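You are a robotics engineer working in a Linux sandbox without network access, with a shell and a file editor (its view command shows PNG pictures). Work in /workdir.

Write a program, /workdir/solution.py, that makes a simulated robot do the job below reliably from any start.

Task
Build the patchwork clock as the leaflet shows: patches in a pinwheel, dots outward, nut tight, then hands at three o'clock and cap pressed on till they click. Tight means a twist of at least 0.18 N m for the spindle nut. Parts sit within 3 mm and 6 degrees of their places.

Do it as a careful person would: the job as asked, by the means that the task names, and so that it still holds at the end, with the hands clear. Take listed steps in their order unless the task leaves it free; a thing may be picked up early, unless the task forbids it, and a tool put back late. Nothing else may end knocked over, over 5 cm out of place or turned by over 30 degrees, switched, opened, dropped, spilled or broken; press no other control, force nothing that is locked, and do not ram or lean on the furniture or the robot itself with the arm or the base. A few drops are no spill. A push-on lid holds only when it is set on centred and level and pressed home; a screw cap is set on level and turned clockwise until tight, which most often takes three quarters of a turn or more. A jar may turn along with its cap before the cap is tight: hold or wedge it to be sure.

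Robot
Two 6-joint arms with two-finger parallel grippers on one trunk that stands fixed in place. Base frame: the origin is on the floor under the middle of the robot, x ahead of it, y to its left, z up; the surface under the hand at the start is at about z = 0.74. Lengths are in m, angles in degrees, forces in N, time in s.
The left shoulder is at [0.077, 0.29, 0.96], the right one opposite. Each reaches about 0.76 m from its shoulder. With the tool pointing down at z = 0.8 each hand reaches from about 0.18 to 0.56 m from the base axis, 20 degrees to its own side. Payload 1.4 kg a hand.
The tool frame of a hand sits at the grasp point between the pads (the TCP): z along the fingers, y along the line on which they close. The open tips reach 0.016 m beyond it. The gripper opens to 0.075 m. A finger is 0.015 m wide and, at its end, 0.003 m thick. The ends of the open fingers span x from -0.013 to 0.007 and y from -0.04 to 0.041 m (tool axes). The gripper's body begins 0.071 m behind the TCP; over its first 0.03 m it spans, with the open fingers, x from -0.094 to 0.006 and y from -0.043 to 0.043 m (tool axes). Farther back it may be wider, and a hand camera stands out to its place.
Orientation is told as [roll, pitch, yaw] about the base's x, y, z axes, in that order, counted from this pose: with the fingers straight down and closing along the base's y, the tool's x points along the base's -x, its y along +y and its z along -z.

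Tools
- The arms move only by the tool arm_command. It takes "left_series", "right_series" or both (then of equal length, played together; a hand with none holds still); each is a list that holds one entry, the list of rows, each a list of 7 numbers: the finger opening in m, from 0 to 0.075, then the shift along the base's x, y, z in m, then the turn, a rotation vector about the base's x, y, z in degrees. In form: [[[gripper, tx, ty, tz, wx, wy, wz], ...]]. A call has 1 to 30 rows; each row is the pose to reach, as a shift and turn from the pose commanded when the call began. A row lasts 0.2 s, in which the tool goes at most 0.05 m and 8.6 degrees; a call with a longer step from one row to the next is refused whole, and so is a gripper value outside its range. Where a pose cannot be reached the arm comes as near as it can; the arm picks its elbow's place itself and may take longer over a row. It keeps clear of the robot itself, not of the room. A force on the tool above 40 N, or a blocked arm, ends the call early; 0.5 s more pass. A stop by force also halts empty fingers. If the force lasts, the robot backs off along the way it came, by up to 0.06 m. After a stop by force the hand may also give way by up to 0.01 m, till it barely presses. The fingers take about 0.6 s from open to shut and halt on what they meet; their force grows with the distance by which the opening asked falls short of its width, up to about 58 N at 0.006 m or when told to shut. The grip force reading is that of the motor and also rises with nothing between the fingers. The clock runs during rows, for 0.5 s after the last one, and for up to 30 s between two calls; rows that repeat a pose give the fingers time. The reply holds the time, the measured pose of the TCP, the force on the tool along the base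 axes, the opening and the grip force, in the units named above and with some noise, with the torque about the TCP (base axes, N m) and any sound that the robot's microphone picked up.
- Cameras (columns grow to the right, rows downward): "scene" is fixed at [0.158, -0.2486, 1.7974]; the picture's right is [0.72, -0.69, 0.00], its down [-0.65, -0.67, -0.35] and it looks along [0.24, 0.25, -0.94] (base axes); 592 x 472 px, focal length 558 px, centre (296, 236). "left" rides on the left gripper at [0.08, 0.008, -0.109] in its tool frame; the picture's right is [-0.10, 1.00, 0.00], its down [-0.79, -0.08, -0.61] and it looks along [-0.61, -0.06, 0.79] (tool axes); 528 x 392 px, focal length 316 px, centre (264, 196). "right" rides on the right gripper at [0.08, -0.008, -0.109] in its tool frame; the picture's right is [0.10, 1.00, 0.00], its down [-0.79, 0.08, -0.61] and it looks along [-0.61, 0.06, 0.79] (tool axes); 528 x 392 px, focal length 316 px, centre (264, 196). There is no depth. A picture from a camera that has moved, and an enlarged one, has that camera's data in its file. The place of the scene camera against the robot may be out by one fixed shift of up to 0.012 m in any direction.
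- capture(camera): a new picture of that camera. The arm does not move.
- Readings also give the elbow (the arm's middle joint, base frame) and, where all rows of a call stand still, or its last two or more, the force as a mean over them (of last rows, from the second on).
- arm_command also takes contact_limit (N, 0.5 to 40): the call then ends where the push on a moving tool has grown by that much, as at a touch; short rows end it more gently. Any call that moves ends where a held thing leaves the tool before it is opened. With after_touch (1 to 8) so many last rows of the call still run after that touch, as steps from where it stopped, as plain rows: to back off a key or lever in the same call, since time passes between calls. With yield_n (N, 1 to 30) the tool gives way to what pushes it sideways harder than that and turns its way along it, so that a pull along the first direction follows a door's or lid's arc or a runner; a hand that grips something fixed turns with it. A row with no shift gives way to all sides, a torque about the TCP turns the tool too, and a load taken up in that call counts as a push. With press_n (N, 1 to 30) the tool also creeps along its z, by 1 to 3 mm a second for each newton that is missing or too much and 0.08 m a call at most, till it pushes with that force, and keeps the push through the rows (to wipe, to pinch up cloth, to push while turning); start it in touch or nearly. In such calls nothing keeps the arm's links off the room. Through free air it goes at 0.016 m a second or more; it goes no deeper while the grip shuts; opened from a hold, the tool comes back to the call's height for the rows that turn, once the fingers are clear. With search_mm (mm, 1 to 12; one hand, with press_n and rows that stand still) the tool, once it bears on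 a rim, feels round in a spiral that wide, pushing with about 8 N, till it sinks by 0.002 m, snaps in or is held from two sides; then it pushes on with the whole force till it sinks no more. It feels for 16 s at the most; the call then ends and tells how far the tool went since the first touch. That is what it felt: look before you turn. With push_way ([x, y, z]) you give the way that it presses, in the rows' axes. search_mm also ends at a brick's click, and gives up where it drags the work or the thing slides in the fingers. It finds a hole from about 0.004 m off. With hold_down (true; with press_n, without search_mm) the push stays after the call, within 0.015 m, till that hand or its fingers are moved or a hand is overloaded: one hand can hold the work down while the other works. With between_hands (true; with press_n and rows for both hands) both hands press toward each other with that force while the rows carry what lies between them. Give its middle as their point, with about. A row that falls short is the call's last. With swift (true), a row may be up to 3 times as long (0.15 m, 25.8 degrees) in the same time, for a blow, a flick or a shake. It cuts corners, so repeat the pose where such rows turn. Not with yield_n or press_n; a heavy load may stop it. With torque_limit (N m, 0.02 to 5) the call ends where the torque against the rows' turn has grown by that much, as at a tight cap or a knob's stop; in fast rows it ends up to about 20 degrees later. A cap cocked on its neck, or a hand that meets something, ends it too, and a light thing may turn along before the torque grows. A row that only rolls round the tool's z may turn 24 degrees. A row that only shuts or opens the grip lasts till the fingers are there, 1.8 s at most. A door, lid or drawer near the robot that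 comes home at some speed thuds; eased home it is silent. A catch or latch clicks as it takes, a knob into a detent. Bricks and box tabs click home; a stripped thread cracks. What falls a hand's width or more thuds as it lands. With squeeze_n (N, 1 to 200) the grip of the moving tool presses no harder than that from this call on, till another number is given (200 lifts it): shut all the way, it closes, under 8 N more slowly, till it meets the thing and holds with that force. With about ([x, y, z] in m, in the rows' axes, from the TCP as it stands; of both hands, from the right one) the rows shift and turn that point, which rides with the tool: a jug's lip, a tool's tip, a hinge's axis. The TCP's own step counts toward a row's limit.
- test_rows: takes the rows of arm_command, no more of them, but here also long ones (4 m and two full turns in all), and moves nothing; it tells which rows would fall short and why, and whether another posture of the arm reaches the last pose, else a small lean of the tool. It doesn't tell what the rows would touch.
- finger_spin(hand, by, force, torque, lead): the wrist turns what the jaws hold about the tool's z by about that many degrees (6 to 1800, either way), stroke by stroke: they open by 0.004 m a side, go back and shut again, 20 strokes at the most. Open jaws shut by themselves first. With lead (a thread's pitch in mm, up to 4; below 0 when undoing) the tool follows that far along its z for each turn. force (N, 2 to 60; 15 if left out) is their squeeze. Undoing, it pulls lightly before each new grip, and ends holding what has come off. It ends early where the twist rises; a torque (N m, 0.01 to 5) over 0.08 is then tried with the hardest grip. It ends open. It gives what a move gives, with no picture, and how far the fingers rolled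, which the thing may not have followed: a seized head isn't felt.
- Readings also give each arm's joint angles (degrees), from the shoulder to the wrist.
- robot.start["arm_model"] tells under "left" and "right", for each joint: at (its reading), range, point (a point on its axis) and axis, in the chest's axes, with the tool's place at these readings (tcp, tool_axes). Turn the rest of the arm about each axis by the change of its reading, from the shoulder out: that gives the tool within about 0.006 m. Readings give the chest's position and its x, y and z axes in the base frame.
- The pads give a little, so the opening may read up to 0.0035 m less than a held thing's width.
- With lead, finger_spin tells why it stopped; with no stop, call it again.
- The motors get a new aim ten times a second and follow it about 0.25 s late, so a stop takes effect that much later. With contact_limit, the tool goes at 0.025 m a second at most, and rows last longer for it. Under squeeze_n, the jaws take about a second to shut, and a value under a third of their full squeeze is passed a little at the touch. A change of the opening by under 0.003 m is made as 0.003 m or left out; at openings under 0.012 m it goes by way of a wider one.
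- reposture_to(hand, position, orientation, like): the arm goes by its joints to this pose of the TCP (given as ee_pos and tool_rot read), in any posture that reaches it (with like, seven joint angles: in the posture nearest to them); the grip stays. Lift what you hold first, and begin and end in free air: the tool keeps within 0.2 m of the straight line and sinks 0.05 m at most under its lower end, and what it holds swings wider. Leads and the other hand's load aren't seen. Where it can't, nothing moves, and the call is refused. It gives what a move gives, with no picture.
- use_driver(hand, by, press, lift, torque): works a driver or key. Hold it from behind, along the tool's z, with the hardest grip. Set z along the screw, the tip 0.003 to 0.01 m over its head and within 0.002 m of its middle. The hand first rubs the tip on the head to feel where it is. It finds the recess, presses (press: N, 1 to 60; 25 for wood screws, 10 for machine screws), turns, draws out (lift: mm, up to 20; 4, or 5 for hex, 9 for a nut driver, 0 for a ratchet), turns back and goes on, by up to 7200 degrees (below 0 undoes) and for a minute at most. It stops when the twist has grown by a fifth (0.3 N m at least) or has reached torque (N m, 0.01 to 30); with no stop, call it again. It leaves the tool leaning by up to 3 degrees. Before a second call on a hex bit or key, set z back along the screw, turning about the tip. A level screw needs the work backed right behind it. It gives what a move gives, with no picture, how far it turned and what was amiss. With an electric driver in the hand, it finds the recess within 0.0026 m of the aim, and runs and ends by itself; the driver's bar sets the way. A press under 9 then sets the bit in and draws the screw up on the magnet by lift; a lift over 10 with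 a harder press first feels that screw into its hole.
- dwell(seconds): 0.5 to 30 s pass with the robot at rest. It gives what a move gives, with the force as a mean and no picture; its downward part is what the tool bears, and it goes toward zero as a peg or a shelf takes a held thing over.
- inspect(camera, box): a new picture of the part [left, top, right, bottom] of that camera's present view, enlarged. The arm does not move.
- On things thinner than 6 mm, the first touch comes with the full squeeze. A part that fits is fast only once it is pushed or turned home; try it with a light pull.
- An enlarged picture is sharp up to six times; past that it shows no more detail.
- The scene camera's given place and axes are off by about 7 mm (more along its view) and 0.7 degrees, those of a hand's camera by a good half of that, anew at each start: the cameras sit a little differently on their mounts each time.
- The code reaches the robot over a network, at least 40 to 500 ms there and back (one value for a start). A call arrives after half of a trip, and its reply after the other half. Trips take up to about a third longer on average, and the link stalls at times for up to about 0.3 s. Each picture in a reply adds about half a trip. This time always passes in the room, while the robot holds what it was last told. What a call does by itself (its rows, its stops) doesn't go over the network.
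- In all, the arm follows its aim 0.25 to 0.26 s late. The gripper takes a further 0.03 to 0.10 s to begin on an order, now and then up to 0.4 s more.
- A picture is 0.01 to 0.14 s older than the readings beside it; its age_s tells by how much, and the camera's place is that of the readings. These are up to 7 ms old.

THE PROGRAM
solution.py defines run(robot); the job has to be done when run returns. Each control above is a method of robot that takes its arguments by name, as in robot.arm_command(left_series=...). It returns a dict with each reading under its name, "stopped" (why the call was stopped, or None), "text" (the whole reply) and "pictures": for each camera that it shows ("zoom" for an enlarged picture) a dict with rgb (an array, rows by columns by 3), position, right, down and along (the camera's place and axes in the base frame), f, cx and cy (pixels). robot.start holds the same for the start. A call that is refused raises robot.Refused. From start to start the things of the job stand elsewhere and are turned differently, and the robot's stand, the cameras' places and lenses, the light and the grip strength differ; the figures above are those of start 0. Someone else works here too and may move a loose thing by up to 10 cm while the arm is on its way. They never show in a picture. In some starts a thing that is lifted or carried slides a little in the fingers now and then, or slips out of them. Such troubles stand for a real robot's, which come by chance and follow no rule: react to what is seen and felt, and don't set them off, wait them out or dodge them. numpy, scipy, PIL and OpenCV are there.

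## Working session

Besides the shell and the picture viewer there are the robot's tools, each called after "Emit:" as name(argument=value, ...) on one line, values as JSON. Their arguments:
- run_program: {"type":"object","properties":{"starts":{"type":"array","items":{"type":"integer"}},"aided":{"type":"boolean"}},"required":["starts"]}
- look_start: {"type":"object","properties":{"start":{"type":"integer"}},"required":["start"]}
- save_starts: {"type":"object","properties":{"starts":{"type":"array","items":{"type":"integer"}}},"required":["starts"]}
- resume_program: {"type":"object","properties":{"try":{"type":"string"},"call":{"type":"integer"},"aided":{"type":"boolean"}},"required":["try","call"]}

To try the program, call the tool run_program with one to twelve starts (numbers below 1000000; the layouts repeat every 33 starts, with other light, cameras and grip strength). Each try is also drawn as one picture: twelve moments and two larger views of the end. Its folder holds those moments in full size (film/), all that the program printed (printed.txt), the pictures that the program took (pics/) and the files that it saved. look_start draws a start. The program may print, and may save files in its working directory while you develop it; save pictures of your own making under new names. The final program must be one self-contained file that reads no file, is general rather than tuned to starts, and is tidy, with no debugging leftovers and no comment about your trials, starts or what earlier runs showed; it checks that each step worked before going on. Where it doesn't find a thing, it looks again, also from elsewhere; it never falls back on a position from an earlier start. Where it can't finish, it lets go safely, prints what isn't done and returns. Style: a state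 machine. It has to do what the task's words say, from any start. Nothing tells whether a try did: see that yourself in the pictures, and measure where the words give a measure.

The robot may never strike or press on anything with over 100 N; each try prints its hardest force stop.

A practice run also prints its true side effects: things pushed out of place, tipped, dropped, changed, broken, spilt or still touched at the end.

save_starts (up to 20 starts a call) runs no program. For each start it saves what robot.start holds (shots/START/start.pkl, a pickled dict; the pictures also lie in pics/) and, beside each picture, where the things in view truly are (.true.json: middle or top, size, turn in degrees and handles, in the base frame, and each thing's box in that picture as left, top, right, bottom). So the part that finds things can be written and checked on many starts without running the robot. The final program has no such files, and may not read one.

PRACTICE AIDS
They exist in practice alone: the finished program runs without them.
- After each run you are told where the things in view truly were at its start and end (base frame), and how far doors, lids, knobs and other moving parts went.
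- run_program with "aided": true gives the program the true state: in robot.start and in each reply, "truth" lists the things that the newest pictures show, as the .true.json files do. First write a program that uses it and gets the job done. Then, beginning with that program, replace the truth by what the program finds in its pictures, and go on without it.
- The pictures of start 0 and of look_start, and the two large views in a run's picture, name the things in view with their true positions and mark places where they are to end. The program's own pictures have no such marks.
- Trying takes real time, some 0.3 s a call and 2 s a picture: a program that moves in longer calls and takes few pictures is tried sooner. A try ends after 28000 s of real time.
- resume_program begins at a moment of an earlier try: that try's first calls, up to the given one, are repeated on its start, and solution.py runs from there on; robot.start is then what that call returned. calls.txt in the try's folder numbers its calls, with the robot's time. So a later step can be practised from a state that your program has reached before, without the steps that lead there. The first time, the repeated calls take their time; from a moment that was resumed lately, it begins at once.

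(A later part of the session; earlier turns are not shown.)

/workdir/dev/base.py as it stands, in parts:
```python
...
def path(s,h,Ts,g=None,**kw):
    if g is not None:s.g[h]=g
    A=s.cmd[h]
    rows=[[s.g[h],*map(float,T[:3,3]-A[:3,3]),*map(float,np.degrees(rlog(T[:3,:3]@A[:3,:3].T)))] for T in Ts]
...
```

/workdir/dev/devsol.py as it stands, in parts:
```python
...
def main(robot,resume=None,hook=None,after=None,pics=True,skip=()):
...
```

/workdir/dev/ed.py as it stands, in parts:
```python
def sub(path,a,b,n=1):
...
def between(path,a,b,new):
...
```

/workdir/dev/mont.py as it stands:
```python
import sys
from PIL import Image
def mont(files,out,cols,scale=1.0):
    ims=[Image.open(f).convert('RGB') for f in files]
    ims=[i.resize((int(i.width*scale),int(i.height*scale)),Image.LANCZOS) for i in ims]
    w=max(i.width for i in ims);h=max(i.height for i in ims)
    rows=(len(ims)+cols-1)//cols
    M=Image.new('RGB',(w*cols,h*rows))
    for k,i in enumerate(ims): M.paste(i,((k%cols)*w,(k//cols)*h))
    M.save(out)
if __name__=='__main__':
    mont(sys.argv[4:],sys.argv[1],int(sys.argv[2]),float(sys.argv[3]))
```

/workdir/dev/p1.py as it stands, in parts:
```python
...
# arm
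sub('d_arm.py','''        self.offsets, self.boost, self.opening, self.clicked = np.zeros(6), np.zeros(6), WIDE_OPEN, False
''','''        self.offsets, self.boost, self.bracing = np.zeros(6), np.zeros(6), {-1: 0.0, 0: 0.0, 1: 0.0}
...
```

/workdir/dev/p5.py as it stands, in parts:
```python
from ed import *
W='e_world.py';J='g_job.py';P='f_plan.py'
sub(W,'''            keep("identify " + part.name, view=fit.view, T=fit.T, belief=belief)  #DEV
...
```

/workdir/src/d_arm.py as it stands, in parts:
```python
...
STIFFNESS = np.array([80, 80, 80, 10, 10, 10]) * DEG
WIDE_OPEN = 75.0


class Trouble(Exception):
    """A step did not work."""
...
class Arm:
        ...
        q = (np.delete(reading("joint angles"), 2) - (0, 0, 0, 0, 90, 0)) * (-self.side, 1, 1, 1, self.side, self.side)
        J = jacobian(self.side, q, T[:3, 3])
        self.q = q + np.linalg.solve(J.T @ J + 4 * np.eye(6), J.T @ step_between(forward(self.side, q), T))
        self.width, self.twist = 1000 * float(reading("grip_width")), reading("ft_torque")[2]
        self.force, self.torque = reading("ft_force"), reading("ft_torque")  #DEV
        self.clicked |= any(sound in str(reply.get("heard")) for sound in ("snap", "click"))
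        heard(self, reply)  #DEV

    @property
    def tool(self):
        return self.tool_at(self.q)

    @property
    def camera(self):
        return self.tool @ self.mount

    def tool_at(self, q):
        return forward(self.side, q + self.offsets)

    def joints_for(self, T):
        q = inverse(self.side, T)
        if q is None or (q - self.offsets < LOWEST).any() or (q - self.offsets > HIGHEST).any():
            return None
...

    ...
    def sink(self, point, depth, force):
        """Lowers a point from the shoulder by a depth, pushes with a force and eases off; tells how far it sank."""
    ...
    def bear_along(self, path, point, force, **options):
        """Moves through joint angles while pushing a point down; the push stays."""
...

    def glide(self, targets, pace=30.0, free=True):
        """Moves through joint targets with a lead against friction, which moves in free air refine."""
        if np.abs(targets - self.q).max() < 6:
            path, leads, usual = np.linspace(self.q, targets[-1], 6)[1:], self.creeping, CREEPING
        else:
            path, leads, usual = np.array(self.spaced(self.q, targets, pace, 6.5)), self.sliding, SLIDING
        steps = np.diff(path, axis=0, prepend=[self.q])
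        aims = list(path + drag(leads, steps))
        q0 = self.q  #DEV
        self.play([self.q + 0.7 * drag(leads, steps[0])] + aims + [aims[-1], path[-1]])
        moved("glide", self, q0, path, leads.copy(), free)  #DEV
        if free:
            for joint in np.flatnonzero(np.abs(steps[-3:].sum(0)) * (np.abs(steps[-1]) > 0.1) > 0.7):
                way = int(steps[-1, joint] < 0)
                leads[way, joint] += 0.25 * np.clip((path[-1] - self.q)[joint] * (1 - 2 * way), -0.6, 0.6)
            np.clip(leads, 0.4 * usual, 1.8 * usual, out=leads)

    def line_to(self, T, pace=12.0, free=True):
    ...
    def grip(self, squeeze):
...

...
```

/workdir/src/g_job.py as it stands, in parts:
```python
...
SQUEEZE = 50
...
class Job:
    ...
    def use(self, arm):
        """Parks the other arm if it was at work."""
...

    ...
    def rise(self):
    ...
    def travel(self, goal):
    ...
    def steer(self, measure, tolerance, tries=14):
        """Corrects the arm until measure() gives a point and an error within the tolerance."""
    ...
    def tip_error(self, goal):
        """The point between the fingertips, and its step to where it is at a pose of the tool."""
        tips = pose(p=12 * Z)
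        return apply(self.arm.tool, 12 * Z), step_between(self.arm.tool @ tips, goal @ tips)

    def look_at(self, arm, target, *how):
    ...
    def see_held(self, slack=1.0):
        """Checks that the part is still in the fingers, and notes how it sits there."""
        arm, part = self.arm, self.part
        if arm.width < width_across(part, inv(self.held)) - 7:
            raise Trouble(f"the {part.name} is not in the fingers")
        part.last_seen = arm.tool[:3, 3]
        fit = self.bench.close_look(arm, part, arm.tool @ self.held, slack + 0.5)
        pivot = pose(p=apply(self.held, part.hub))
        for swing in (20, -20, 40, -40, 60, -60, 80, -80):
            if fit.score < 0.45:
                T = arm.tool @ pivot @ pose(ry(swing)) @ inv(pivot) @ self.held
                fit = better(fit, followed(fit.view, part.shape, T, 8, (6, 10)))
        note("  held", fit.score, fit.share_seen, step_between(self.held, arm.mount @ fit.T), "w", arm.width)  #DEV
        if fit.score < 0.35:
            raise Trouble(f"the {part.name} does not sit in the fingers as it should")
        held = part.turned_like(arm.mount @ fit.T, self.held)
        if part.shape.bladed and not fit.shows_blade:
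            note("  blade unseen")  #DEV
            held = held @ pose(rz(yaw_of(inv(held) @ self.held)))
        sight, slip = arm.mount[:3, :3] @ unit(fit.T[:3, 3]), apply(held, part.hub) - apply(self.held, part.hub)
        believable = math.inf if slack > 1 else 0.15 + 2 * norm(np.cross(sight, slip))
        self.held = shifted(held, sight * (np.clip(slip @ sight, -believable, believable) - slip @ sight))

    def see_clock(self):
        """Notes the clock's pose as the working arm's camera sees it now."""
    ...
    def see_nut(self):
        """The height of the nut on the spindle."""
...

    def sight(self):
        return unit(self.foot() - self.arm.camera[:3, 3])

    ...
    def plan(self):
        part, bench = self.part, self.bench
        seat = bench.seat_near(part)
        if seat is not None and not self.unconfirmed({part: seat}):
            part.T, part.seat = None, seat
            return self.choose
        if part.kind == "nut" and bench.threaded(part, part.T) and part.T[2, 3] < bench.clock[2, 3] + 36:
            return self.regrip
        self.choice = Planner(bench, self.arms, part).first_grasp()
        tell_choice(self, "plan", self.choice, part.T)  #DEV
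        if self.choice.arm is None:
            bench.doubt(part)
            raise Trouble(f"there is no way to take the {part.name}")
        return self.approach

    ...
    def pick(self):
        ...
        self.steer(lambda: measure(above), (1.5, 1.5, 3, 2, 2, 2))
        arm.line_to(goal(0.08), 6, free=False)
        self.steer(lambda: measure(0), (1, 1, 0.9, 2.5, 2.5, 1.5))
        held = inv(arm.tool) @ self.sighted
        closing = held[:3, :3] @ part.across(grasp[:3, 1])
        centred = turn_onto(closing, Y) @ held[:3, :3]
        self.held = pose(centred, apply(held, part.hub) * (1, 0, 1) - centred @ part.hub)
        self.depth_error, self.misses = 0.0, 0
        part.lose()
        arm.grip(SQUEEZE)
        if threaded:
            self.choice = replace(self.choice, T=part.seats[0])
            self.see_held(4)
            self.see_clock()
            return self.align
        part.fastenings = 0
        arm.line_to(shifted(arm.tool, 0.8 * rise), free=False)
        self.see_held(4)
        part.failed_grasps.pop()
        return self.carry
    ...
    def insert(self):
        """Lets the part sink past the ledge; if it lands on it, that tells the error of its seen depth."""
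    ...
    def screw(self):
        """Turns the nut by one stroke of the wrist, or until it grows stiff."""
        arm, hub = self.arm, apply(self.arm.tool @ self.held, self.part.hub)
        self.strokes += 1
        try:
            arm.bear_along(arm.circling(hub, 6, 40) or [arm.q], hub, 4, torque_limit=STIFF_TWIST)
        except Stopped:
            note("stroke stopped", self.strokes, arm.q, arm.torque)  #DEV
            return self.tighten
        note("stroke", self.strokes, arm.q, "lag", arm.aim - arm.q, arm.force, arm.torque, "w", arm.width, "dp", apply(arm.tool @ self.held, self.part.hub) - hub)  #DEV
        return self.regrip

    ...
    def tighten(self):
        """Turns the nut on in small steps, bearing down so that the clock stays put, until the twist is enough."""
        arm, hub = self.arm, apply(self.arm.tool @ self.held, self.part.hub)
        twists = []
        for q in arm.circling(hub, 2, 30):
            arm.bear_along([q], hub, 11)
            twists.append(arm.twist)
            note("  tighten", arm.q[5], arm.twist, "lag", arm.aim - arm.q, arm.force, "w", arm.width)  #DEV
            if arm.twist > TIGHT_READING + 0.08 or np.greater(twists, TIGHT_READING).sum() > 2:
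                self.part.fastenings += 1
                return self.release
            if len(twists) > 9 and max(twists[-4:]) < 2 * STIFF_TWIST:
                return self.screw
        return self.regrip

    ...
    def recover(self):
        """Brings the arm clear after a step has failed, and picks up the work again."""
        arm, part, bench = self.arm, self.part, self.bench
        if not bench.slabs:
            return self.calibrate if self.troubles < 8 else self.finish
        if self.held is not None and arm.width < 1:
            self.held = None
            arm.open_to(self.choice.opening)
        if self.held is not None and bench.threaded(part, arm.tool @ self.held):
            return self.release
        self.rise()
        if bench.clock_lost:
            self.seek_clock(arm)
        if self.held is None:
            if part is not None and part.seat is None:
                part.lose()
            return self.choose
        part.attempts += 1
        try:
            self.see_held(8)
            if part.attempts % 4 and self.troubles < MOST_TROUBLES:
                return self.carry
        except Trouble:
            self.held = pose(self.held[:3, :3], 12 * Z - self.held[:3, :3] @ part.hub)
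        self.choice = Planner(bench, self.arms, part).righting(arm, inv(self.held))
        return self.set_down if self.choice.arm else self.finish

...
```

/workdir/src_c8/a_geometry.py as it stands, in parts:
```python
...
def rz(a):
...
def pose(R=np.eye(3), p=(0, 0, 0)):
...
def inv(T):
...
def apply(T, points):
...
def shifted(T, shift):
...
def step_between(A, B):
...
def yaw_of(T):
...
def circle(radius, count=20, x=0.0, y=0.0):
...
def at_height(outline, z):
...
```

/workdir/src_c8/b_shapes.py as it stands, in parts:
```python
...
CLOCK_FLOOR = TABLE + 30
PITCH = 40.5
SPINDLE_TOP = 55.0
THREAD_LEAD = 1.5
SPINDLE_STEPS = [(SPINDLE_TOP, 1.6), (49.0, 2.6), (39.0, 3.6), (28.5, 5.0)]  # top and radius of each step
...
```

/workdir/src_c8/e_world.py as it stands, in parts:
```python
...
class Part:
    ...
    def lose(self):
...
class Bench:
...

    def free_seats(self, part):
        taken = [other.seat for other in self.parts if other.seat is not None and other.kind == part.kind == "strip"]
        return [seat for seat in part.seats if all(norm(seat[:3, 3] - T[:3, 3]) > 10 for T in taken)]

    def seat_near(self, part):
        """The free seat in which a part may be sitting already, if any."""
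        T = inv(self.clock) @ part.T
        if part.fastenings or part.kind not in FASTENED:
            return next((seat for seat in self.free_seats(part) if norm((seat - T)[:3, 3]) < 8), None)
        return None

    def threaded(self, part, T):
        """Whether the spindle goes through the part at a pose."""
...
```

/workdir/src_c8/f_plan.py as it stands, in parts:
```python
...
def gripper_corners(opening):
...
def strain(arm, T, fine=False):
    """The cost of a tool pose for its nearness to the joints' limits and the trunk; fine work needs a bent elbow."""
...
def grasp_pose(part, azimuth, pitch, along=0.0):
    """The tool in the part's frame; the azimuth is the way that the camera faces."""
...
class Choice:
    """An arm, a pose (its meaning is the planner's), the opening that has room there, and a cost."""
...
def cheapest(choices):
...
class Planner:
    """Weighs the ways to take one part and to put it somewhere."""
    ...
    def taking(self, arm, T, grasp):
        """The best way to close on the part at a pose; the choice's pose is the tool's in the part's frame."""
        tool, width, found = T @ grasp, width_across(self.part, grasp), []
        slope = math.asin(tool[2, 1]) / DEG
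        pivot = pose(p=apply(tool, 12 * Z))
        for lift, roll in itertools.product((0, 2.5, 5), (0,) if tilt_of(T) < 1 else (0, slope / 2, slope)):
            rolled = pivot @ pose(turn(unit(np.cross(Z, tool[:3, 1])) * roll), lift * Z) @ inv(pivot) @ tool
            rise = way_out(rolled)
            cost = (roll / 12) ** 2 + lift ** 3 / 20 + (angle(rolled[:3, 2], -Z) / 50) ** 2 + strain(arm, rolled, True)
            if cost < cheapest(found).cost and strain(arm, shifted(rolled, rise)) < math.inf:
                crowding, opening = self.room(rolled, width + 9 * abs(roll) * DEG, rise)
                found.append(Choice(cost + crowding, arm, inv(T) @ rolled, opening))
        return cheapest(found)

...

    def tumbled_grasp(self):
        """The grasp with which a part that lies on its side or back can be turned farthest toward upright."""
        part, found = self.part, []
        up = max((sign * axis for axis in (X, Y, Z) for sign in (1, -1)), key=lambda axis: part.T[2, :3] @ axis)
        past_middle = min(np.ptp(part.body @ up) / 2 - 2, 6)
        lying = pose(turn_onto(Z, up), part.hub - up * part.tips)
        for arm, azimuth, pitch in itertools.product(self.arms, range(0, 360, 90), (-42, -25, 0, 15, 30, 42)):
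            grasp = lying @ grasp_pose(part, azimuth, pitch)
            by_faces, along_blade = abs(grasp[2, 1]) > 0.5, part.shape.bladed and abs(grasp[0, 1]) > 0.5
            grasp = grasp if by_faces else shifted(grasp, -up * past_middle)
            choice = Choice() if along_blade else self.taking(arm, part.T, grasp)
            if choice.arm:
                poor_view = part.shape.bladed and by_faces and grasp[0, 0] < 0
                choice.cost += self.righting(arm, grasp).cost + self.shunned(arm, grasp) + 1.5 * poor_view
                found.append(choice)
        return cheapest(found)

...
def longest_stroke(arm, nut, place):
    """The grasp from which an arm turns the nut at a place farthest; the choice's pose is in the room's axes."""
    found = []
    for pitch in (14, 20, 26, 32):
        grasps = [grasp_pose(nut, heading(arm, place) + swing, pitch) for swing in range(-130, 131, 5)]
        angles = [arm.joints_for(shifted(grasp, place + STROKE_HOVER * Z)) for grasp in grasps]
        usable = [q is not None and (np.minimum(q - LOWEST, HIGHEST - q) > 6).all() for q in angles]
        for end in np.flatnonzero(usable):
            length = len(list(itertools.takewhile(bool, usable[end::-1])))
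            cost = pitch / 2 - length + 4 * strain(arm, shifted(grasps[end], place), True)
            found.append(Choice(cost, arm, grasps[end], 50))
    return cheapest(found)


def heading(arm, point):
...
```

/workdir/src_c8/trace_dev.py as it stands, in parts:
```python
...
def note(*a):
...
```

```bash
cd /workdir/dev && python3 - <<'E'
from ed import *
sub('d_arm.py','> 0.1) > 0.7):','> 0.1) > 0.8):')
sub('b_shapes.py','PITCH = 40.5\n','PITCH = 40.5\nFACE_TOP = 18.0\n')
sub('f_plan.py','''        grasps = [grasp_pose(nut, heading(arm, place) + swing, pitch) for swing in range(-130, 131, 5)]
''','''        grasps = [shifted(grasp_pose(nut, heading(arm, place) + swing, pitch), 1.5 * Z)
                  for swing in range(-130, 131, 5)]
''')
sub('g_job.py','''    def sight(self):''','''    def finger_gap(self):
        """How far the fingertips are above the square and the patches."""
        return apply(inv(self.clock) @ self.arm.tool, gripper_corners(self.arm.width))[:, 2].min() - FACE_TOP

    def sight(self):''')
sub('g_job.py','''        part.lose()
        arm.grip(SQUEEZE)
        return self.screw
''','''        part.lose()
        arm.grip(SQUEEZE)
        return self.screw
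''')
sub('g_job.py','''        self.strokes += 1
        try:
''','''        self.strokes += 1
        note("  finger gap", self.finger_gap())  #DEV
        if self.finger_gap() < 2.5:
            return self.regrip
        try:
''')
sub('g_job.py','''            twists.append(arm.twist)
''','''            twists.append(arm.twist)
            if self.finger_gap() < 0.3:
                break
''')
sub('g_job.py','''"w", arm.width)  #DEV
            if arm.twist''','''"w", arm.width, "gap", self.finger_gap())  #DEV
            if arm.twist''')
E
sed -n '/def screw/,/def click/p' ../src/g_job.py
```

```text
    def screw(self):
        """Turns the nut by one stroke of the wrist, or until it grows stiff."""
        arm, hub = self.arm, apply(self.arm.tool @ self.held, self.part.hub)
        self.strokes += 1
        note("  finger gap", self.finger_gap())  #DEV
        if self.finger_gap() < 2.5:
            return self.regrip
        try:
            arm.bear_along(arm.circling(hub, 6, 40) or [arm.q], hub, 4, torque_limit=STIFF_TWIST)
        except Stopped:
            note("stroke stopped", self.strokes, arm.q, arm.torque)  #DEV
            return self.tighten
        note("stroke", self.strokes, arm.q, "lag", arm.aim - arm.q, arm.force, arm.torque, "w", arm.width, "dp", apply(arm.tool @ self.held, self.part.hub) - hub)  #DEV
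        return self.regrip

    def regrip(self):
        """Lets go of the nut, turns the wrist back and takes hold again by sight."""
        part = self.part
        if self.held is not None:
            part.lies_at(self.arm.tool @ self.held)
            self.let_go(50, 10 * Z)
        if self.strokes > MOST_STROKES:
            return self.finish
        self.choice = min((longest_stroke(arm, part, part.T[:3, 3]) for arm in self.arms),
                          key=lambda choice: choice.cost + 4 * (choice.arm is not self.arm))
        arm, grasp = self.choice.arm, self.choice.T
        if arm is None:
            raise Trouble("the nut is out of reach")
        self.use(arm)
        arm.opening = self.choice.opening
        self.travel(arm.joints_for(shifted(grasp, part.T[:3, 3] + STROKE_HOVER * Z)))
        self.see_clock()
        height = self.see_nut()

        def measure():
            self.see_clock()
            return self.tip_error(goal())

        def goal():
            return self.clock @ pose(rz(-yaw_of(self.clock)), height * Z) @ grasp

        arm.line_to(goal(), 6, free=False)
        self.steer(measure, (1.2, 1.2, 0.9, 2.5, 2.5, 6))
        self.held, self.choice.T = inv(arm.tool) @ self.clock @ pose(p=height * Z), part.seats[0]
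        self.held[1, 3] = self.depth_error = 0.0
        part.lose()
        arm.grip(SQUEEZE)
        return self.screw

    def tighten(self):
        """Turns the nut on in small steps, bearing down so that the clock stays put, until the twist is enough."""
        arm, hub = self.arm, apply(self.arm.tool @ self.held, self.part.hub)
        twists = []
        for q in arm.circling(hub, 2, 30):
            arm.bear_along([q], hub, 11)
            twists.append(arm.twist)
            if self.finger_gap() < 0.3:
                break
            note("  tighten", arm.q[5], arm.twist, "lag", arm.aim - arm.q, arm.force, "w", arm.width, "gap", self.finger_gap())  #DEV
            if arm.twist > TIGHT_READING + 0.08 or np.greater(twists, TIGHT_READING).sum() > 2:
                self.part.fastenings += 1
                return self.release
            if len(twists) > 9 and max(twists[-4:]) < 2 * STIFF_TWIST:
                return self.screw
        return self.regrip

    def click(self):
```

```bash
cd /workdir; dev/tr 034_start26 838 1010 "" 170 | cut -c1-170 | awk 'NR<110'
```

```text
[838] RESULT strip 3 False 0.93 0.64 [0.2 0.96 4.29 6.99 0.36 -0.43]
[842] RESULT strip 3 False 0.86 0.67 [0.46 0.78 4.55 6.85 -1.36 0.21]
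[846] RESULT strip 3 False 0.82 0.32 [1.27 -0.19 1.61 8.08 0.55 0.01]
[846] STATE choose t 900.20
[846] PART strip 3 2
[846] STATE verify t 900.20
[846] STATE plan t 900.20
[850] RESULT strip 3 False 0.91 0.65 [0.17 0.95 4.39 7. 0.51 -0.41]
[854] RESULT strip 3 False 0.88 0.71 [0.49 0.66 4.92 6.31 -1.01 0.28]
[858] RESULT strip 3 False 0.83 0.23 [1.96 -1. -0.32 6.7 0.6 -0.43]
[864] RESULT strip 3 False 0.89 0.25 [1.9 -1.28 0.26 6.25 0.3 -0.09]
[868] RESULT strip 3 False 0.89 0.55 [0.6 0.93 3.78 6.9 0.51 -0.68]
[872] RESULT strip 3 False 0.89 0.42 [-0.33 -0.68 2.08 7.44 0.18 0.53]
[872] plan right 19.48 open 38.60 [0.26 0. 17.89] q [35.48 52.45 71.14 49.86 6.69 48.31] pitch 6.00
[872] STATE approach t 942.40
[878] approach 0.73 [-0.36 0.23 2.82 8.99 0.03 -0.03] [0.01 -0.02 -0.21 0.32 0.11 0.] 9.52
[878] STATE pick t 955.30
[880] steer [1.21 5.62 3.7 0.82 -0.57 -0.07]
[882] steer [-1.46 -2.21 -1.01 -1.43 -0.14 0.49]
[884] steer [0.38 0.43 -0.48 -0.61 -0.48 0.49]
[886] steer [-2.62 2.4 -13.08 -0.13 0.62 -0.31]
[888] steer [-2.93 1.8 -12.98 -0.32 0.5 1.25]
[890] steer [-3.26 1.32 -13.14 -0.42 0.73 0.28]
[892] steer [-3.29 1.21 -13.1 -0.47 0.69 0.72]
[894] steer [-3.04 0.95 -13.03 -0.43 0.78 -0.51]
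[896] steer [-3.14 1.15 -12.88 -0.17 0.82 0.67]
[898] steer [-3.16 1.01 -12.92 -0.23 0.81 0.32]
[900] steer [-3.15 1.02 -12.98 -0.25 0.85 0.03]
[902] steer [-3.17 0.9 -13.02 -0.23 0.79 0.35]
[904] steer [-3.15 0.79 -13. -0.31 0.83 -0.12]
[906] steer [-3.14 0.88 -13.13 -0.33 0.78 0.16]
[908] steer [-3.17 0.77 -13.09 -0.3 0.78 0.46]
[910] steer [-3.19 0.79 -13.14 -0.35 0.77 0.08]
[912] steer [-3.18 0.75 -13.19 -0.38 0.71 0.49]
[913] TROUBLE the right arm does not get to where it should
[913] STATE recover t 989.00
[914] STATE choose t 991.10
[914] PART strip 3 3
[914] STATE find t 991.10
[918] identify strip 3 False 0.57 0.57 0.88 0.57 [443.52 -62.38 783.11] 26.21
[918] print turned [-0.08 0.69]
[918] identify strip 3 True 0.59 0.59 0.76 0.54 [443.06 -62.47 783.77] 7.54
[918] STATE verify t 995.60
[921] identify strip 3 False 0.95 0.95 0.68 0.00 [447.38 -59.14 774.71] 7.54
[921] identify strip 3 True 0.95 0.95 0.68 -0.05 [447.38 -59.14 774.71] 7.54
[924] identify strip 3 False 0.54 0.54 0.85 0.54 [446.44 -63.88 784.62] 23.77
[924] identify strip 3 True 0.61 0.61 0.81 0.56 [446.33 -63.27 782.93] 12.24
[927] print turned [-0.09 0.7]
[927] identify strip 3 False 0.55 0.55 1.00 0.55 [447.06 -63.18 781.61] 7.11
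[927] identify strip 3 True 0.66 0.66 1.00 0.61 [447.47 -62.69 780.35] 10.99
[930] identify strip 3 False 0.67 0.67 0.68 0.00 [446.25 -60.08 775.23] 10.11
[930] identify strip 3 True 0.50 0.50 0.79 0.35 [450.66 -61.06 780.77] 75.14
[933] identify strip 3 False 0.41 0.41 0.95 0.41 [443.7 -60.93 784.03] 37.29
[933] identify strip 3 True 0.59 0.59 0.88 0.44 [443.05 -51.7 794.06] 138.57
[933] STATE plan t 1018.80
[933] plan left 16.97 open 42.48 [-12.79 -5.89 19.77] q [-40.94 64.56 44.49 62.6 -9.62 -44.44] pitch 24.90
[933] STATE approach t 1018.80
[939] approach 0.73 [5.37 9.5 -1.93 -0.3 -24.12 -3.93] [0. 0.1 0.32 -0.54 0.01 0.] 4.55
[940] STATE choose t 1033.90
[940] PART strip 3 4
[940] STATE verify t 1033.90
[940] STATE plan t 1033.90
[940] plan left 17.98 open 38.69 [-13.39 -0.17 23.51] q [-39.98 63.14 46.89 62.56 -10.5 -49.41] pitch 24.00
[940] STATE approach t 1033.90
[944] approach 0.60 [-0.76 -5.56 -5.24 0.05 0.12 0.67] [0.01 0.05 0.34 -0.5 0.1 0.] 9.58
[944] STATE pick t 1037.20
[946] steer [0.04 -2.08 1.7 -0.05 -0.18 -0.91]
[948] steer [-0.55 -0.71 0.97 0.54 -0.11 -1.05]
[950] steer [-1.64 -2.03 -5.6 -0.19 0.07 0.63]
[952] steer [-2.01 0.37 -6.1 0.36 -0.06 1.01]
[954] steer [-1.7 -0.4 -6.61 0.48 -0.08 0.8]
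[956] steer [-2.11 0.54 -5.84 0.57 -0.11 1.65]
[958] steer [-2.25 1.93 -5.49 0.78 -0.29 0.13]
[960] steer [-1.88 2.37 -5.04 0.77 -0.32 -0.45]
[962] steer [-1.99 3.06 -4.49 0.59 -0.35 -0.17]
[964] steer [-1.99 3.2 -4.3 0.58 -0.35 -0.14]
[966] steer [-2.07 3.21 -4.25 0.55 -0.34 -0.07]
[968] steer [-1.91 3.72 -3.76 0.51 -0.3 -0.22]
[970] steer [-1.81 4.02 -3.3 0.17 -0.38 -0.24]
[972] steer [-1.84 3.69 -3.59 -0.14 -0.23 -0.15]
[974] steer [-1.78 3.93 -3.22 -0.28 -0.12 -0.18]
[976] steer [-1.88 3.51 -3.61 -0.52 0.03 -0.09]
[977] TROUBLE the left arm does not get to where it should
[977] STATE recover t 1067.80
[978] STATE choose t 1069.90
[978] PART strip 3 5
[978] STATE find t 1069.90
[984] identify strip 3 False 0.59 0.59 0.82 0.59 [444.91 -62.35 780.67] 26.77
[984] identify strip 3 True 0.96 0.96 0.64 -0.05 [447.83 -59.98 774.11] 8.34
[985] identify strip 3 False 0.72 0.72 0.60 0.00 [406.77 -22.6 777.61] 8.12
[985] identify strip 3 True 0.84 0.84 0.67 -0.05 [406.32 -22.65 778.01] 107.07
[986] STATE verify t 1081.40
[989] identify strip 3 False 0.95 0.95 0.55 0.00 [446.9 -58.78 775.11] 7.68
[989] print turned [-0.08 0.67]
[989] identify strip 3 True 0.63 0.63 0.77 0.58 [443.52 -62.15 782.77] 12.22
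[992] identify strip 3 False 0.59 0.59 0.77 0.59 [444.99 -63.78 783.95] 8.45
[992] identify strip 3 True 0.68 0.68 1.00 0.53 [448.98 -64.49 790.2] 148.52
[995] identify strip 3 False 0.68 0.68 1.00 0.68 [447.01 -61.65 779.53] 4.55
[995] identify strip 3 True 0.68 0.68 1.00 0.63 [447.06 -61.63 779.5] 4.38
[998] identify strip 3 False 0.45 0.45 1.00 0.45 [439.35 -55.46 790.19] 8.92
[998] identify strip 3 True 0.48 0.48 0.74 0.43 [447.24 -57.56 789.9] 80.47
[1001] identify strip 3 False 0.76 0.76 0.61 0.00 [450.78 -58.54 772.14] 85.68
[1001] identify strip 3 True 0.48 0.48 1.00 0.33 [422.6 -57.22 809.63] 138.08
[1001] STATE plan t 1106.20
[1001] plan right 20.32 open 38.95 [10.26 -0.46 17.88] q [32.96 47.26 78.36 45.84 10.15 51.09] pitch 6.00
[1001] STATE approach t 1106.20
[1005] approach 0.78 [0.01 3.82 -6.45 3.78 -1.49 -0.08] [0.01 -0.01 -0.14 0.22 0.21 -0.] 8.28
[1005] STATE pick t 1112.40
[1007] steer [1.29 -1.04 3.57 0.05 -0.32 -0.9]
```

```bash
cd /workdir; dev/tr 034_start26 340 362 "lower|insert|RESULT" 150; dev/tr 034_start26 1222 1292 "STATE|RESULT|held|lower|insert" 150; cd dev;  python3 - <<'E'
from mont import mont
import glob,os
d='/workdir/runs/034_start26/dbg/'
A=sorted(glob.glob(d+'*clock*'))
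def near(n): return min(A,key=lambda f:abs(int(os.path.basename(f)[:4])-n))
F=[glob.glob(d+'0362*strip*')[0]]+[near(n) for n in (427,490,606,704,830)]+[glob.glob(d+p)[0] for p in ('0838*','0842*','0912*')]
mont(F,'m1.png',3)
E
```

```text
[347] STATE insert t 360.30
[347] TRUE square 0.00 clock -91.00 strip 3 before insert
[351] insert [0.47 0.1 -3.1 0.25 -1.44 0.06] gap -2.90 depth 0.00 sight [-0.06 0.6 -0.8]
[351] STATE lower t 363.70
[351] lower [0.47 0.1 -3.1 0.25 -1.44 0.06]
[356] lower [0.38 0.01 -0.51 0.15 -1.29 0.3]
[362] RESULT strip 3 True 0.95 0.90 [-0.17 -0.1 0.16 0.35 0.22 -0.18]
[1222] STATE recover t 1389.50
[1223] STATE choose t 1391.60
[1223] STATE find t 1391.60
[1243] STATE verify t 1408.60
[1260] STATE plan t 1441.50
[1260] STATE approach t 1441.50
[1265] STATE choose t 1449.80
[1265] STATE verify t 1449.80
[1265] STATE plan t 1449.80
[1265] STATE approach t 1449.80
[1270] STATE choose t 1459.20
[1270] STATE verify t 1459.20
[1270] STATE plan t 1459.20
[1274] RESULT strip 3 True 0.89 0.64 [-0.04 -0.33 0.34 -0.23 0.81 -0.2]
[1274] STATE choose t 1463.50
[1274] STATE review t 1463.50
[1278] RESULT centre square True 0.85 0.53 [0.78 0.85 -0.49 0.15 -0.51 -1.63]
[1279] RESULT strip 1 False 0.72 0.62 [-7.28 -3.39 12.47 2.89 3.61 1.63]
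[1280] RESULT strip 2 True 0.90 0.55 [0.27 0.32 -1.26 0.12 -1.65 -0.67]
[1281] RESULT strip 3 True 0.93 0.63 [-0.06 -0.35 0.47 -0.31 0.57 -0.22]
[1282] RESULT strip 4 False 0.69 0.49 [0.74 -1.26 2.45 0.66 -5.05 0.53]
[1283] RESULT red patch True 0.85 0.71 [0.2 -0.08 0.22 0.15 -0.21 0.58]
[1284] RESULT teal patch True 0.71 0.88 [-0.14 -0.01 0.69 -0.34 0.11 -0.1]
[1285] RESULT yellow patch True 0.70 0.64 [-0.18 -0.11 1.16 -0.57 -0.41 0.2]
[1286] RESULT blue patch True 0.85 0.88 [-0.24 0.23 0.23 0.23 -0.21 -0.21]
[1290] RESULT strip 1 True 0.55 0.60 [0.2 0.3 -1.71 -0.71 -2.2 -0.06]
[1291] RESULT strip 4 True 0.91 0.48 [-0.11 1.27 -2.05 0.68 -0.95 -0.39]
[1291] STATE choose t 1474.80
[1291] STATE verify t 1474.80
[1291] STATE plan t 1474.80
[1291] STATE approach t 1474.80
```

View /workdir/dev/m1.png

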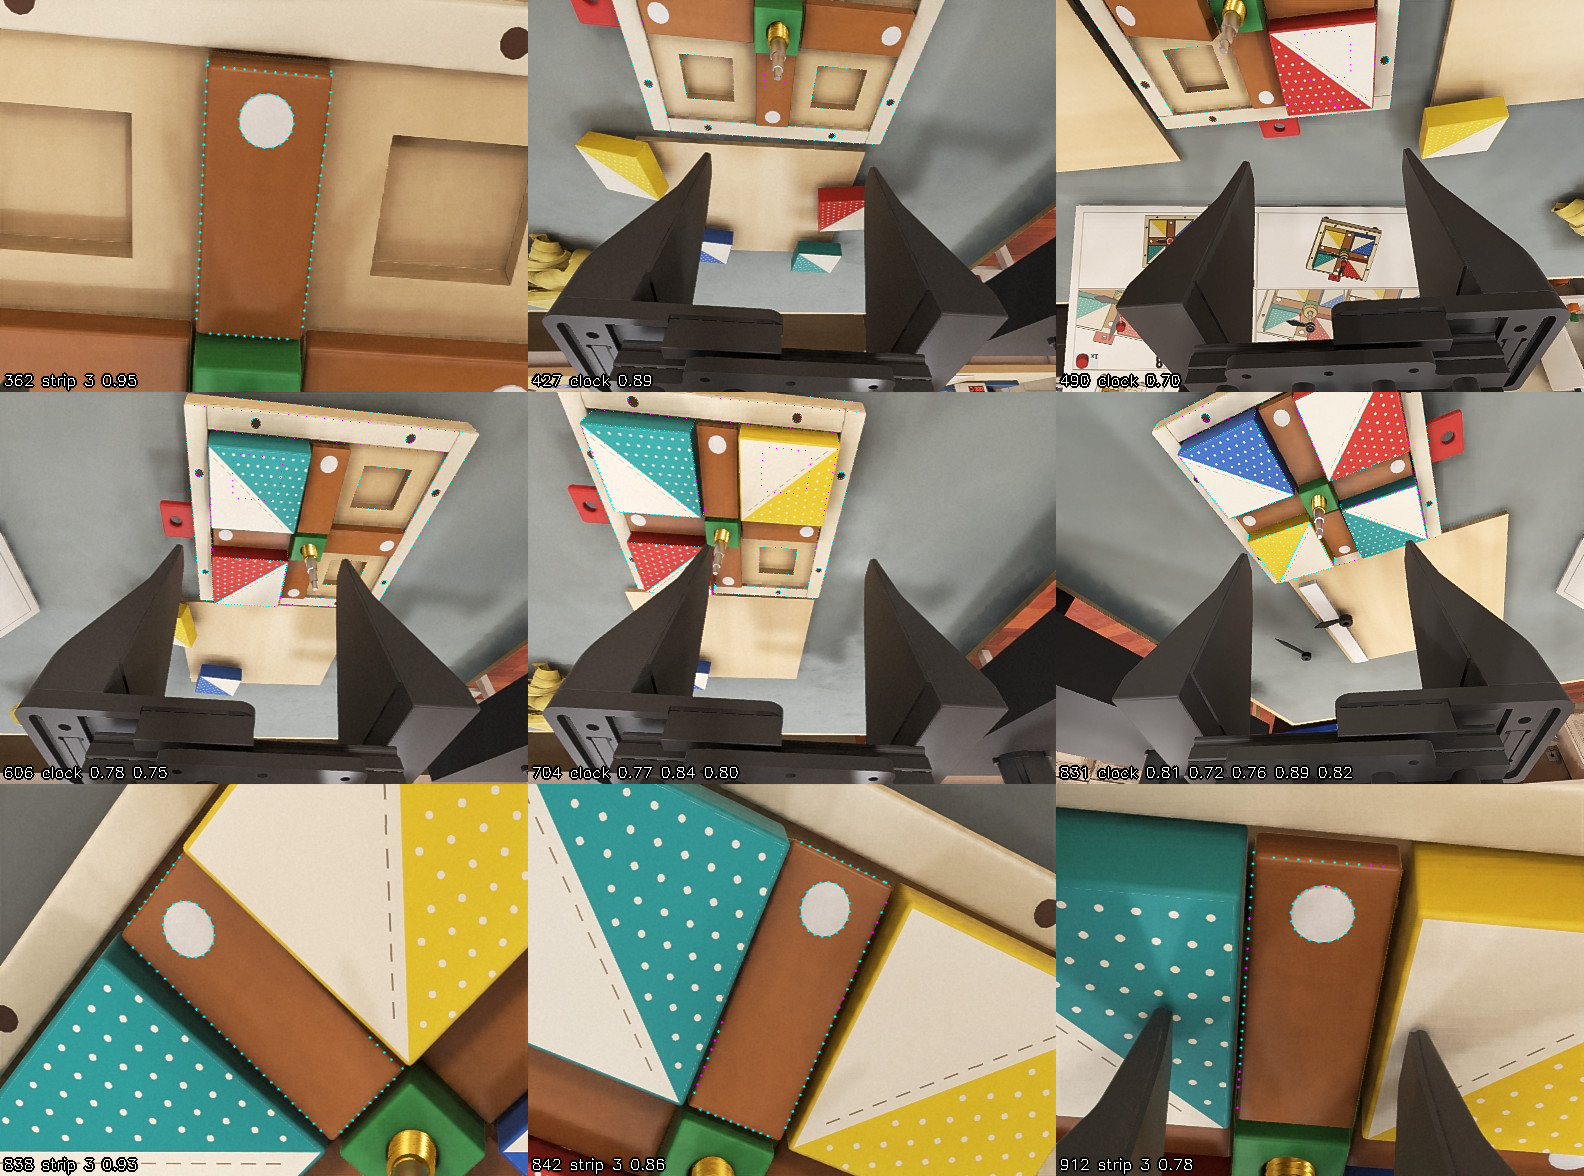

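```bash
cd /workdir/dev && python3 - <<'E'
from ed import *
sub('g_job.py','''        if part.kind == "nut" and bench.threaded(part, part.T) and''','''        if seat is not None and part.kind == "strip" and bench.seated("patch"):
            self.choice = Planner(bench, self.arms, part).tamping(seat)
            return self.tamp
        if part.kind == "nut" and bench.threaded(part, part.T) and''')
sub('g_job.py','''    def screw(self):''','''    def tamp(self):
        """Presses and rubs a strip that has tipped up between the patches home, with the shut fingers."""
        arm, hover = self.choice.arm, shifted(self.choice.T, 20 * Z)
        if arm is None:
            raise Trouble(f"the {self.part.name} is out of reach")
        self.use(arm)
        arm.opening = self.choice.opening
        self.travel(arm.joints_for(self.bench.clock @ hover))
        self.steer_on_clock(hover, (3, 3, 4, 3, 3, 4))
        self.steer_on_clock(self.choice.T, (2, 2, 2.5, 3, 3, 4))
        arm.sink(arm.tips, 8, 6)
        circuit = [arm.joints_for(shifted(arm.tool, step)) for step in at_height(circle(2, 8), 0)]
        arm.bear_along([q for q in circuit if q is not None] + [arm.q], arm.tips, 8)
        self.rise()
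        return self.choose

    def screw(self):''')
sub('g_job.py','''        tips = pose(p=12 * Z)
        return apply(self.arm.tool, 12 * Z), step_between(self.arm.tool @ tips, goal @ tips)
''','''        return self.arm.tips, step_between(self.arm.tool @ pose(p=TIPS), goal @ pose(p=TIPS))

    def steer_on_clock(self, goal, tolerance):
        """Takes the tool by sight to a pose in the clock's frame."""
        def measure():
            self.see_clock()
            return self.tip_error(self.clock @ goal)

        self.steer(measure, tolerance)
''')
between('g_job.py','''        height = self.see_nut()
''','''        self.held, self.choice.T = inv''','''        height = self.see_nut()
        goal = pose(rz(-yaw_of(self.clock)), height * Z) @ grasp
        arm.line_to(self.clock @ goal, 6, free=False)
        self.steer_on_clock(goal, (1.2, 1.2, 0.9, 2.5, 2.5, 6))
''')
sub('g_job.py','12 * Z - self.held','TIPS - self.held')
sub('f_plan.py','apply(tool, 12 * Z)','apply(tool, TIPS)')
sub('d_arm.py','''WIDE_OPEN = 75.0
''','''WIDE_OPEN = 75.0
TIPS = 12 * Z  # the point between the fingertips, in the tool's frame
''')
sub('d_arm.py','''    @property
    def camera(self):''','''    @property
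    def tips(self):
        return apply(self.tool, TIPS)

    @property
    def camera(self):''')
sub('f_plan.py','''    def tumbled_grasp(self):''','''    def tamping(self, seat):
        """The best way to hold the shut fingers over a seat; the choice's pose is the tool's in the clock's frame."""
        poses = [shifted(seat @ grasp_pose(self.part, azimuth, pitch), 16 * Z)
                 for azimuth in (0, 180, 30, -30, 150, -150) for pitch in (6, 18)]
        return cheapest(Choice(strain(arm, self.bench.clock @ shifted(T, 20 * Z), True) + i / 20, arm, T, 0.0)
                        for arm in self.arms for i, T in enumerate(poses))

    def tumbled_grasp(self):''')
between('e_world.py','''    def free_seats(self, part):''','''    def seat_near''','''    def seated(self, kind):
        return [part for part in self.parts if part.seat is not None and part.kind == kind]

    def free_seats(self, part):
        taken = [other.seat for other in self.seated("strip") if part.kind == "strip"]
        return [seat for seat in part.seats if all(norm(seat[:3, 3] - T[:3, 3]) > 10 for T in taken)]

''')
E
cd ..; ls runs/034_start26/ck | grep "^08[3-7]"; cat > solution.py <<'E'
import sys; sys.path.insert(0,'/workdir/dev')
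from devsol import *
def hook(job,state):
    if job.troubles>=4 or job.part.kind=='hand': raise StopIteration
def run(robot):
    main(robot,resume='/workdir/runs/034_start26/ck/0846_plan.pkl',hook=hook)
E
```

```text
0846_choose.pkl
0846_plan.pkl
0846_verify.pkl
0872_approach.pkl
0878_pick.pkl
```

Emit:
resume_program(try="034_start26", call=846, aided=true)

```text
start 26: the program ran to its end; ended at 1865 s after 575 calls; force stops 0; side effects: none; picture: runs/037_start26/film.png
truly, at the start (base frame, m): clock board middle [0.462, -0.004, 0.782], turned -91.0 degrees; clock patch middle [0.37, 0.185, 0.758], turned -82.0 degrees; clock patch middle [0.384, 0.301, 0.758], turned -5.0 degrees; clock patch middle [0.574, 0.136, 0.756], turned -174.0 degrees; clock patch middle [0.522, 0.275, 0.758], turned -11.0 degrees; hour strip middle [0.55, -0.146, 0.753], turned -90.0 degrees; hour strip middle [0.576, -0.207, 0.753], turned 129.0 degrees; hour strip middle [0.437, -0.17, 0.753], turned 89.0 degrees; hour strip middle [0.555, -0.29, 0.753], turned -98.0 degrees; centre square middle [0.493, -0.127, 0.755], turned -21.0 degrees; spindle nut middle [0.497, -0.248, 0.75], turned 86.0 degrees; hour hand middle [0.384, -0.206, 0.758], turned -176.0 degrees; minute hand middle [0.296, -0.265, 0.744], turned 18.0 degrees; spindle cap middle [0.487, -0.285, 0.752], turned -123.0 degrees; clock parts board middle [0.48, -0.23, 0.746], turned -90.0 degrees; patch board middle [0.465, 0.215, 0.743], turned -90.0 degrees
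truly, at the end (base frame, m): clock board middle [0.461, -0.007, 0.782], turned -91.0 degrees; clock patch middle [0.49, 0.033, 0.776], turned -91.0 degrees; clock patch middle [0.49, -0.048, 0.776], turned 179.0 degrees; clock patch middle [0.408, -0.047, 0.776], turned 89.0 degrees; clock patch middle [0.409, 0.034, 0.776], turned -1.0 degrees; hour strip middle [0.49, -0.007, 0.771], turned -91.0 degrees; hour strip middle [0.409, -0.006, 0.771], turned 90.0 degrees; hour strip middle [0.449, -0.047, 0.771], turned 179.0 degrees; hour strip middle [0.45, 0.034, 0.771], turned -1.0 degrees; centre square middle [0.45, -0.007, 0.779], turned -1.0 degrees; spindle nut middle [0.449, -0.007, 0.792], turned 108.0 degrees; hour hand middle [0.384, -0.206, 0.758], turned -176.0 degrees; minute hand middle [0.296, -0.265, 0.744], turned 18.0 degrees; spindle cap middle [0.487, -0.285, 0.752], turned -123.0 degrees; patch board middle [0.465, 0.215, 0.743], turned -90.0 degrees; clock parts board middle [0.48, -0.23, 0.746], turned -90.0 degrees
While in state 'bring': the right arm was stopped: stopped in row 10 (right hand): the held thing left the tool; the commanded pose is now the measured one
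```

```bash
cd /workdir; dev/tr 037_start26 870 1010 "STATE|RESULT strip 3|steer|sank|TROUBLE|TRUE" 150 | head -80; dev/tr 037_start26 1000 1430 "gap [0-9.-]*$|tighten|PART|TROUBLE|TRUE|stroke stop" 170
```

```text
[872] RESULT strip 3 False 0.86 0.46 [-0.29 -0.56 2.12 7.25 0.19 0.62]
[872] STATE tamp t 943.00
[872] TRUE square 0.00 clock -91.00 strip 3 before tamp
[877] steer [5.01 0.92 1.2 1.27 -0.69 0.48]
[879] steer [-1.07 -0.42 0.89 1.07 0.73 0.58]
[880] steer [-1.09 -0.35 -19.14 1.11 0.74 0.57]
[882] steer [1.93 -0.15 -0.08 0.23 -0.21 -0.04]
[883] sank 8 6 [0.01 1.06 0.13 -0.16 -0. -0.01] [-2.77 -1.55 -8.54] [-2.9 -1.2 8.2]
[886] STATE choose t 968.00
[886] STATE verify t 968.00
[886] STATE plan t 968.00
[890] RESULT strip 3 False 0.93 0.64 [0.1 0.87 4.36 7.04 0.57 -0.46]
[894] RESULT strip 3 False 0.78 0.71 [0.48 0.52 4.95 6.14 -0.94 0.21]
[898] RESULT strip 3 False 0.82 0.32 [1.11 -0.06 1.98 8.1 0.5 -0.04]
[904] RESULT strip 3 False 0.89 0.28 [1.73 -1.19 0.69 6.61 0.12 -0.01]
[908] RESULT strip 3 False 0.90 0.54 [0.66 0.87 3.55 6.9 0.48 -0.67]
[912] RESULT strip 3 False 0.90 0.44 [-0.38 -0.93 1.83 7.31 0.14 0.55]
[912] STATE tamp t 1009.60
[917] steer [0.21 3.67 -0.15 1.12 -0.43 0.39]
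[919] steer [1.55 1.04 -0.39 0.35 -0.85 0.22]
[920] steer [1.52 1.17 -20.38 0.35 -0.85 0.22]
[922] steer [0.1 0.53 -0.73 0.02 -0.22 -0.18]
[923] sank 8 6 [-0.03 1.1 0.1 -0.1 0.01 0.1] [-2.76 -1.95 -8.81] [1.6 0.7 7.6]
[926] STATE choose t 1034.70
[926] STATE verify t 1034.70
[926] STATE plan t 1034.70
[930] RESULT strip 3 False 0.93 0.64 [0.09 0.87 4.35 6.91 0.37 -0.47]
[934] RESULT strip 3 False 0.81 0.68 [0.44 0.67 4.61 6.76 -1.3 0.26]
[938] RESULT strip 3 False 0.51 0.40 [0.77 -0.91 -0.03 4.53 1.47 1.76]
[944] RESULT strip 3 False 0.83 0.27 [1.74 -1.33 0.22 5.41 0.9 0.01]
[948] RESULT strip 3 False 0.92 0.60 [0.45 0.87 4.12 7.24 0.45 -0.71]
[952] RESULT strip 3 False 0.88 0.46 [-0.39 -0.92 1.87 7.3 0.11 0.58]
[952] STATE tamp t 1076.50
[957] steer [3.59 1.26 -1.61 1.06 -0.29 0.52]
[959] steer [-1.75 -1.79 -2.07 0.41 0.91 0.52]
[960] steer [-1.8 -1.66 -22.08 0.41 0.91 0.52]
[962] steer [1.07 0.1 1.11 0.13 -0.07 0.07]
[963] sank 8 6 [0.06 0.89 0.08 -0.06 0.02 -0.02] [-2.74 -0.98 -7.09] [-4.6 -2.7 8.6]
[966] STATE choose t 1101.40
[966] STATE verify t 1101.40
[966] STATE plan t 1101.40
[970] RESULT strip 3 False 0.93 0.64 [0.15 0.78 4.28 6.99 0.51 -0.42]
[974] RESULT strip 3 False 0.82 0.71 [0.31 0.61 4.66 6.48 -0.55 0.23]
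[978] RESULT strip 3 False 0.91 0.56 [0.39 0.76 3.92 7.81 0.45 -0.26]
[984] RESULT strip 3 False 0.88 0.29 [1.67 -1.29 0.63 6.6 0.3 -0.02]
[988] RESULT strip 3 False 0.91 0.56 [0.59 0.77 3.56 7.02 0.52 -0.65]
[992] RESULT strip 3 False 0.89 0.42 [-0.43 -0.91 1.94 7.31 0.09 0.58]
[992] STATE tamp t 1142.90
[997] steer [1.05 0.14 1.11 1.18 -0.32 0.3]
[998] steer [0.96 0.26 -18.85 1.16 -0.36 0.3]
[1000] steer [-0.16 0.51 -0.68 0.26 -0.11 0.14]
[1001] sank 8 6 [0.07 1.12 0.11 -0.15 0.01 -0.02] [-3.15 -1.18 -8.97] [-1.8 -0.7 7.]
[1004] STATE choose t 1166.20
[1004] STATE verify t 1166.20
[1004] STATE plan t 1166.20
[1008] RESULT strip 3 False 0.93 0.64 [0.07 0.76 4.41 7.08 0.39 -0.4]
[1004] PART strip 3 6
[1044] PART strip 3 7
[1065] PART nut 1
[1083] TROUBLE the right arm was stopped: stopped in row 10 (right hand): the held thing left the tool; the commanded pose is now the measured one
[1084] PART nut 2
[1121] PART nut 3
[1174] TRUE square 1.00 clock -91.00 nut before screw
[1174] finger gap 9.99
[1192] finger gap 11.18
[1208] finger gap 10.61
[1230] finger gap 10.66
[1254] finger gap 10.08
[1276] finger gap 8.66
[1288] finger gap 6.89
[1304] finger gap 6.06
[1332] finger gap 5.63
[1362] finger gap 2.23
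[1379] finger gap 3.15
[1393] finger gap 2.86
[1395] stroke stopped 12 [36.7 49.98 71.13 44.65 10.89 33.89] [-0.07 -0.1 0.03]
[1395] STATE tighten t 1831.60
[1396] tighten 32.68 0.35 lag [-0.1 1.82 2.2 -0.57 -1.46 -2.21] [6.7 2.6 10.3] w 24.40 gap 0.64
[1410] finger gap 3.20
[1412] stroke stopped 13 [36.69 53.77 63.47 60.68 16.49 89.11] [0. -0.06 -0.04]
[1412] STATE tighten t 1854.90
[1413] tighten 88.50 0.35 lag [0.08 1.76 2.29 -1.82 0.81 -2.89] [6. 3.9 10.] w 23.00 gap 1.12
[1414] tighten 87.08 0.54 lag [0.27 1.61 0.53 -2.18 -1.35 -3.54] [0.9 -0.3 5.8] w 23.00 gap 1.34
[1414] TRUE square 0.00 clock -91.00 nut before release
[1420] PART hour hand 1
```

```bash
cd /workdir/dev && python3 - <<'E'
from ed import *
between('g_job.py','''        arm.sink(arm.tips, 8, 6)''','''        self.rise()
        return self.choose

    def screw''','''        arm.sink(arm.tips, 8, 4)
        oval = at_height(circle(1, 12) * (13, 5), 0) @ rz(yaw_of(self.part.T)).T
        circuit = [arm.joints_for(shifted(arm.tool, step)) for step in oval]
        arm.bear_along([q for q in 2 * circuit if q is not None] + [arm.q], arm.tips, 4)
''')
E
cd ..; cat > solution.py <<'E'
import sys; sys.path.insert(0,'/workdir/dev')
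from devsol import *
def hook(job,state):
    if job.troubles>=4 or job.part.kind=='nut': raise StopIteration
def run(robot):
    main(robot,resume='/workdir/runs/034_start26/ck/0846_plan.pkl',hook=hook)
E
grep -n "def circle" -A4 src/a_geometry.py;  dev/tr 037_start26 1280 1400 "steer|nut 0" 150
```

```text
114:def circle(radius, count=20, x=0.0, y=0.0):
115-    a = (np.arange(count) + 0.5) * 2 * math.pi / count
116-    return np.c_[np.cos(a), np.sin(a)] * radius + (x, y)
117-
118-
[1285] nut 0.74 [-0.21 -0.06 21.91] 22.07 0.44 clock [448.9 -19.58 769.43] -2.59
[1287] steer [-0.71 -0.61 0.66 0.18 0.17 -0.15]
[1297] nut 0.69 [0.21 -0.35 21.6] 21.16 1.03 clock [449.23 -18.96 769.38] -2.53
[1299] steer [-1.2 -1.26 -2.32 -0.12 0.4 -0.06]
[1301] steer [-0.68 -0.54 -0.94 0.11 0.23 -0.06]
[1303] steer [0.67 0.42 0.83 0.37 -0.16 -0.07]
[1313] nut 0.70 [-0.33 -0.09 20.08] 20.33 0.55 clock [448.79 -19. 769.58] -2.54
[1315] steer [-0.95 0.14 1.06 0.32 0.12 0.19]
[1317] steer [2.68 1.73 3.75 0.43 -0.62 0.22]
[1319] steer [-2.91 -2.02 -4.6 -0.46 0.79 0.25]
[1321] steer [1.07 0.62 1.55 0.12 -0.14 0.22]
[1323] steer [1. 0.64 1.48 0.18 -0.14 0.21]
[1325] steer [6.73 4.74 5.14 0.57 -0.98 0.24]
[1327] steer [-6.89 -4.18 -7.84 -1.56 2.67 0.23]
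[1329] steer [-1.82 -1.29 0.35 -0.27 0.62 -0.04]
[1331] steer [1.69 1.2 0.26 0.23 -0.17 -0.03]
[1341] nut 0.76 [0.15 -0.41 19.91] 19.50 0.93 clock [448.5 -19.93 769.49] -2.60
[1343] steer [1.72 0.88 1.94 0.38 -0.46 -0.16]
[1345] steer [1.72 0.9 1.96 0.36 -0.45 -0.15]
[1347] steer [1.8 1.09 0.46 0.31 -0.36 -0.14]
[1349] steer [2.29 1.43 1.06 0.4 -0.47 -0.17]
[1351] steer [-1.35 -0.97 -2.45 -0.06 0.27 -0.15]
[1353] steer [0.28 0.15 1.66 0.46 -0.47 -0.18]
[1355] steer [0.26 0.14 1.64 0.48 -0.46 -0.17]
[1357] steer [0.27 0.15 1.66 0.47 -0.47 -0.18]
[1359] steer [1.98 1.38 3.22 0.65 -0.78 -0.15]
[1361] steer [1.2 0.83 0.97 0.28 -0.27 -0.15]
[1368] nut 0.73 [0.47 -0.37 20.04] 19.36 0.80 clock [447.84 -19.69 769.18] -2.46
[1370] steer [-1.51 -1.48 -2.29 -0.16 0.47 -0.03]
[1372] steer [-0.12 -0.1 -2.32 0.1 0.13 -0.03]
[1374] steer [0.94 0.61 1.71 0.4 -0.24 -0.03]
[1376] steer [0.86 0.58 1.63 0.39 -0.22 -0.03]
[1378] steer [0.17 0.09 0.85 0.28 -0.04 -0.06]
[1388] nut 0.76 [0.28 -0.21 18.77] 18.37 0.67 clock [448.04 -20.31 769.24] -2.42
[1390] steer [-2.18 -1.94 -1.61 -0.27 0.63 -0.21]
[1392] steer [-0.13 -0.12 0.59 0.14 0.11 -0.21]
```

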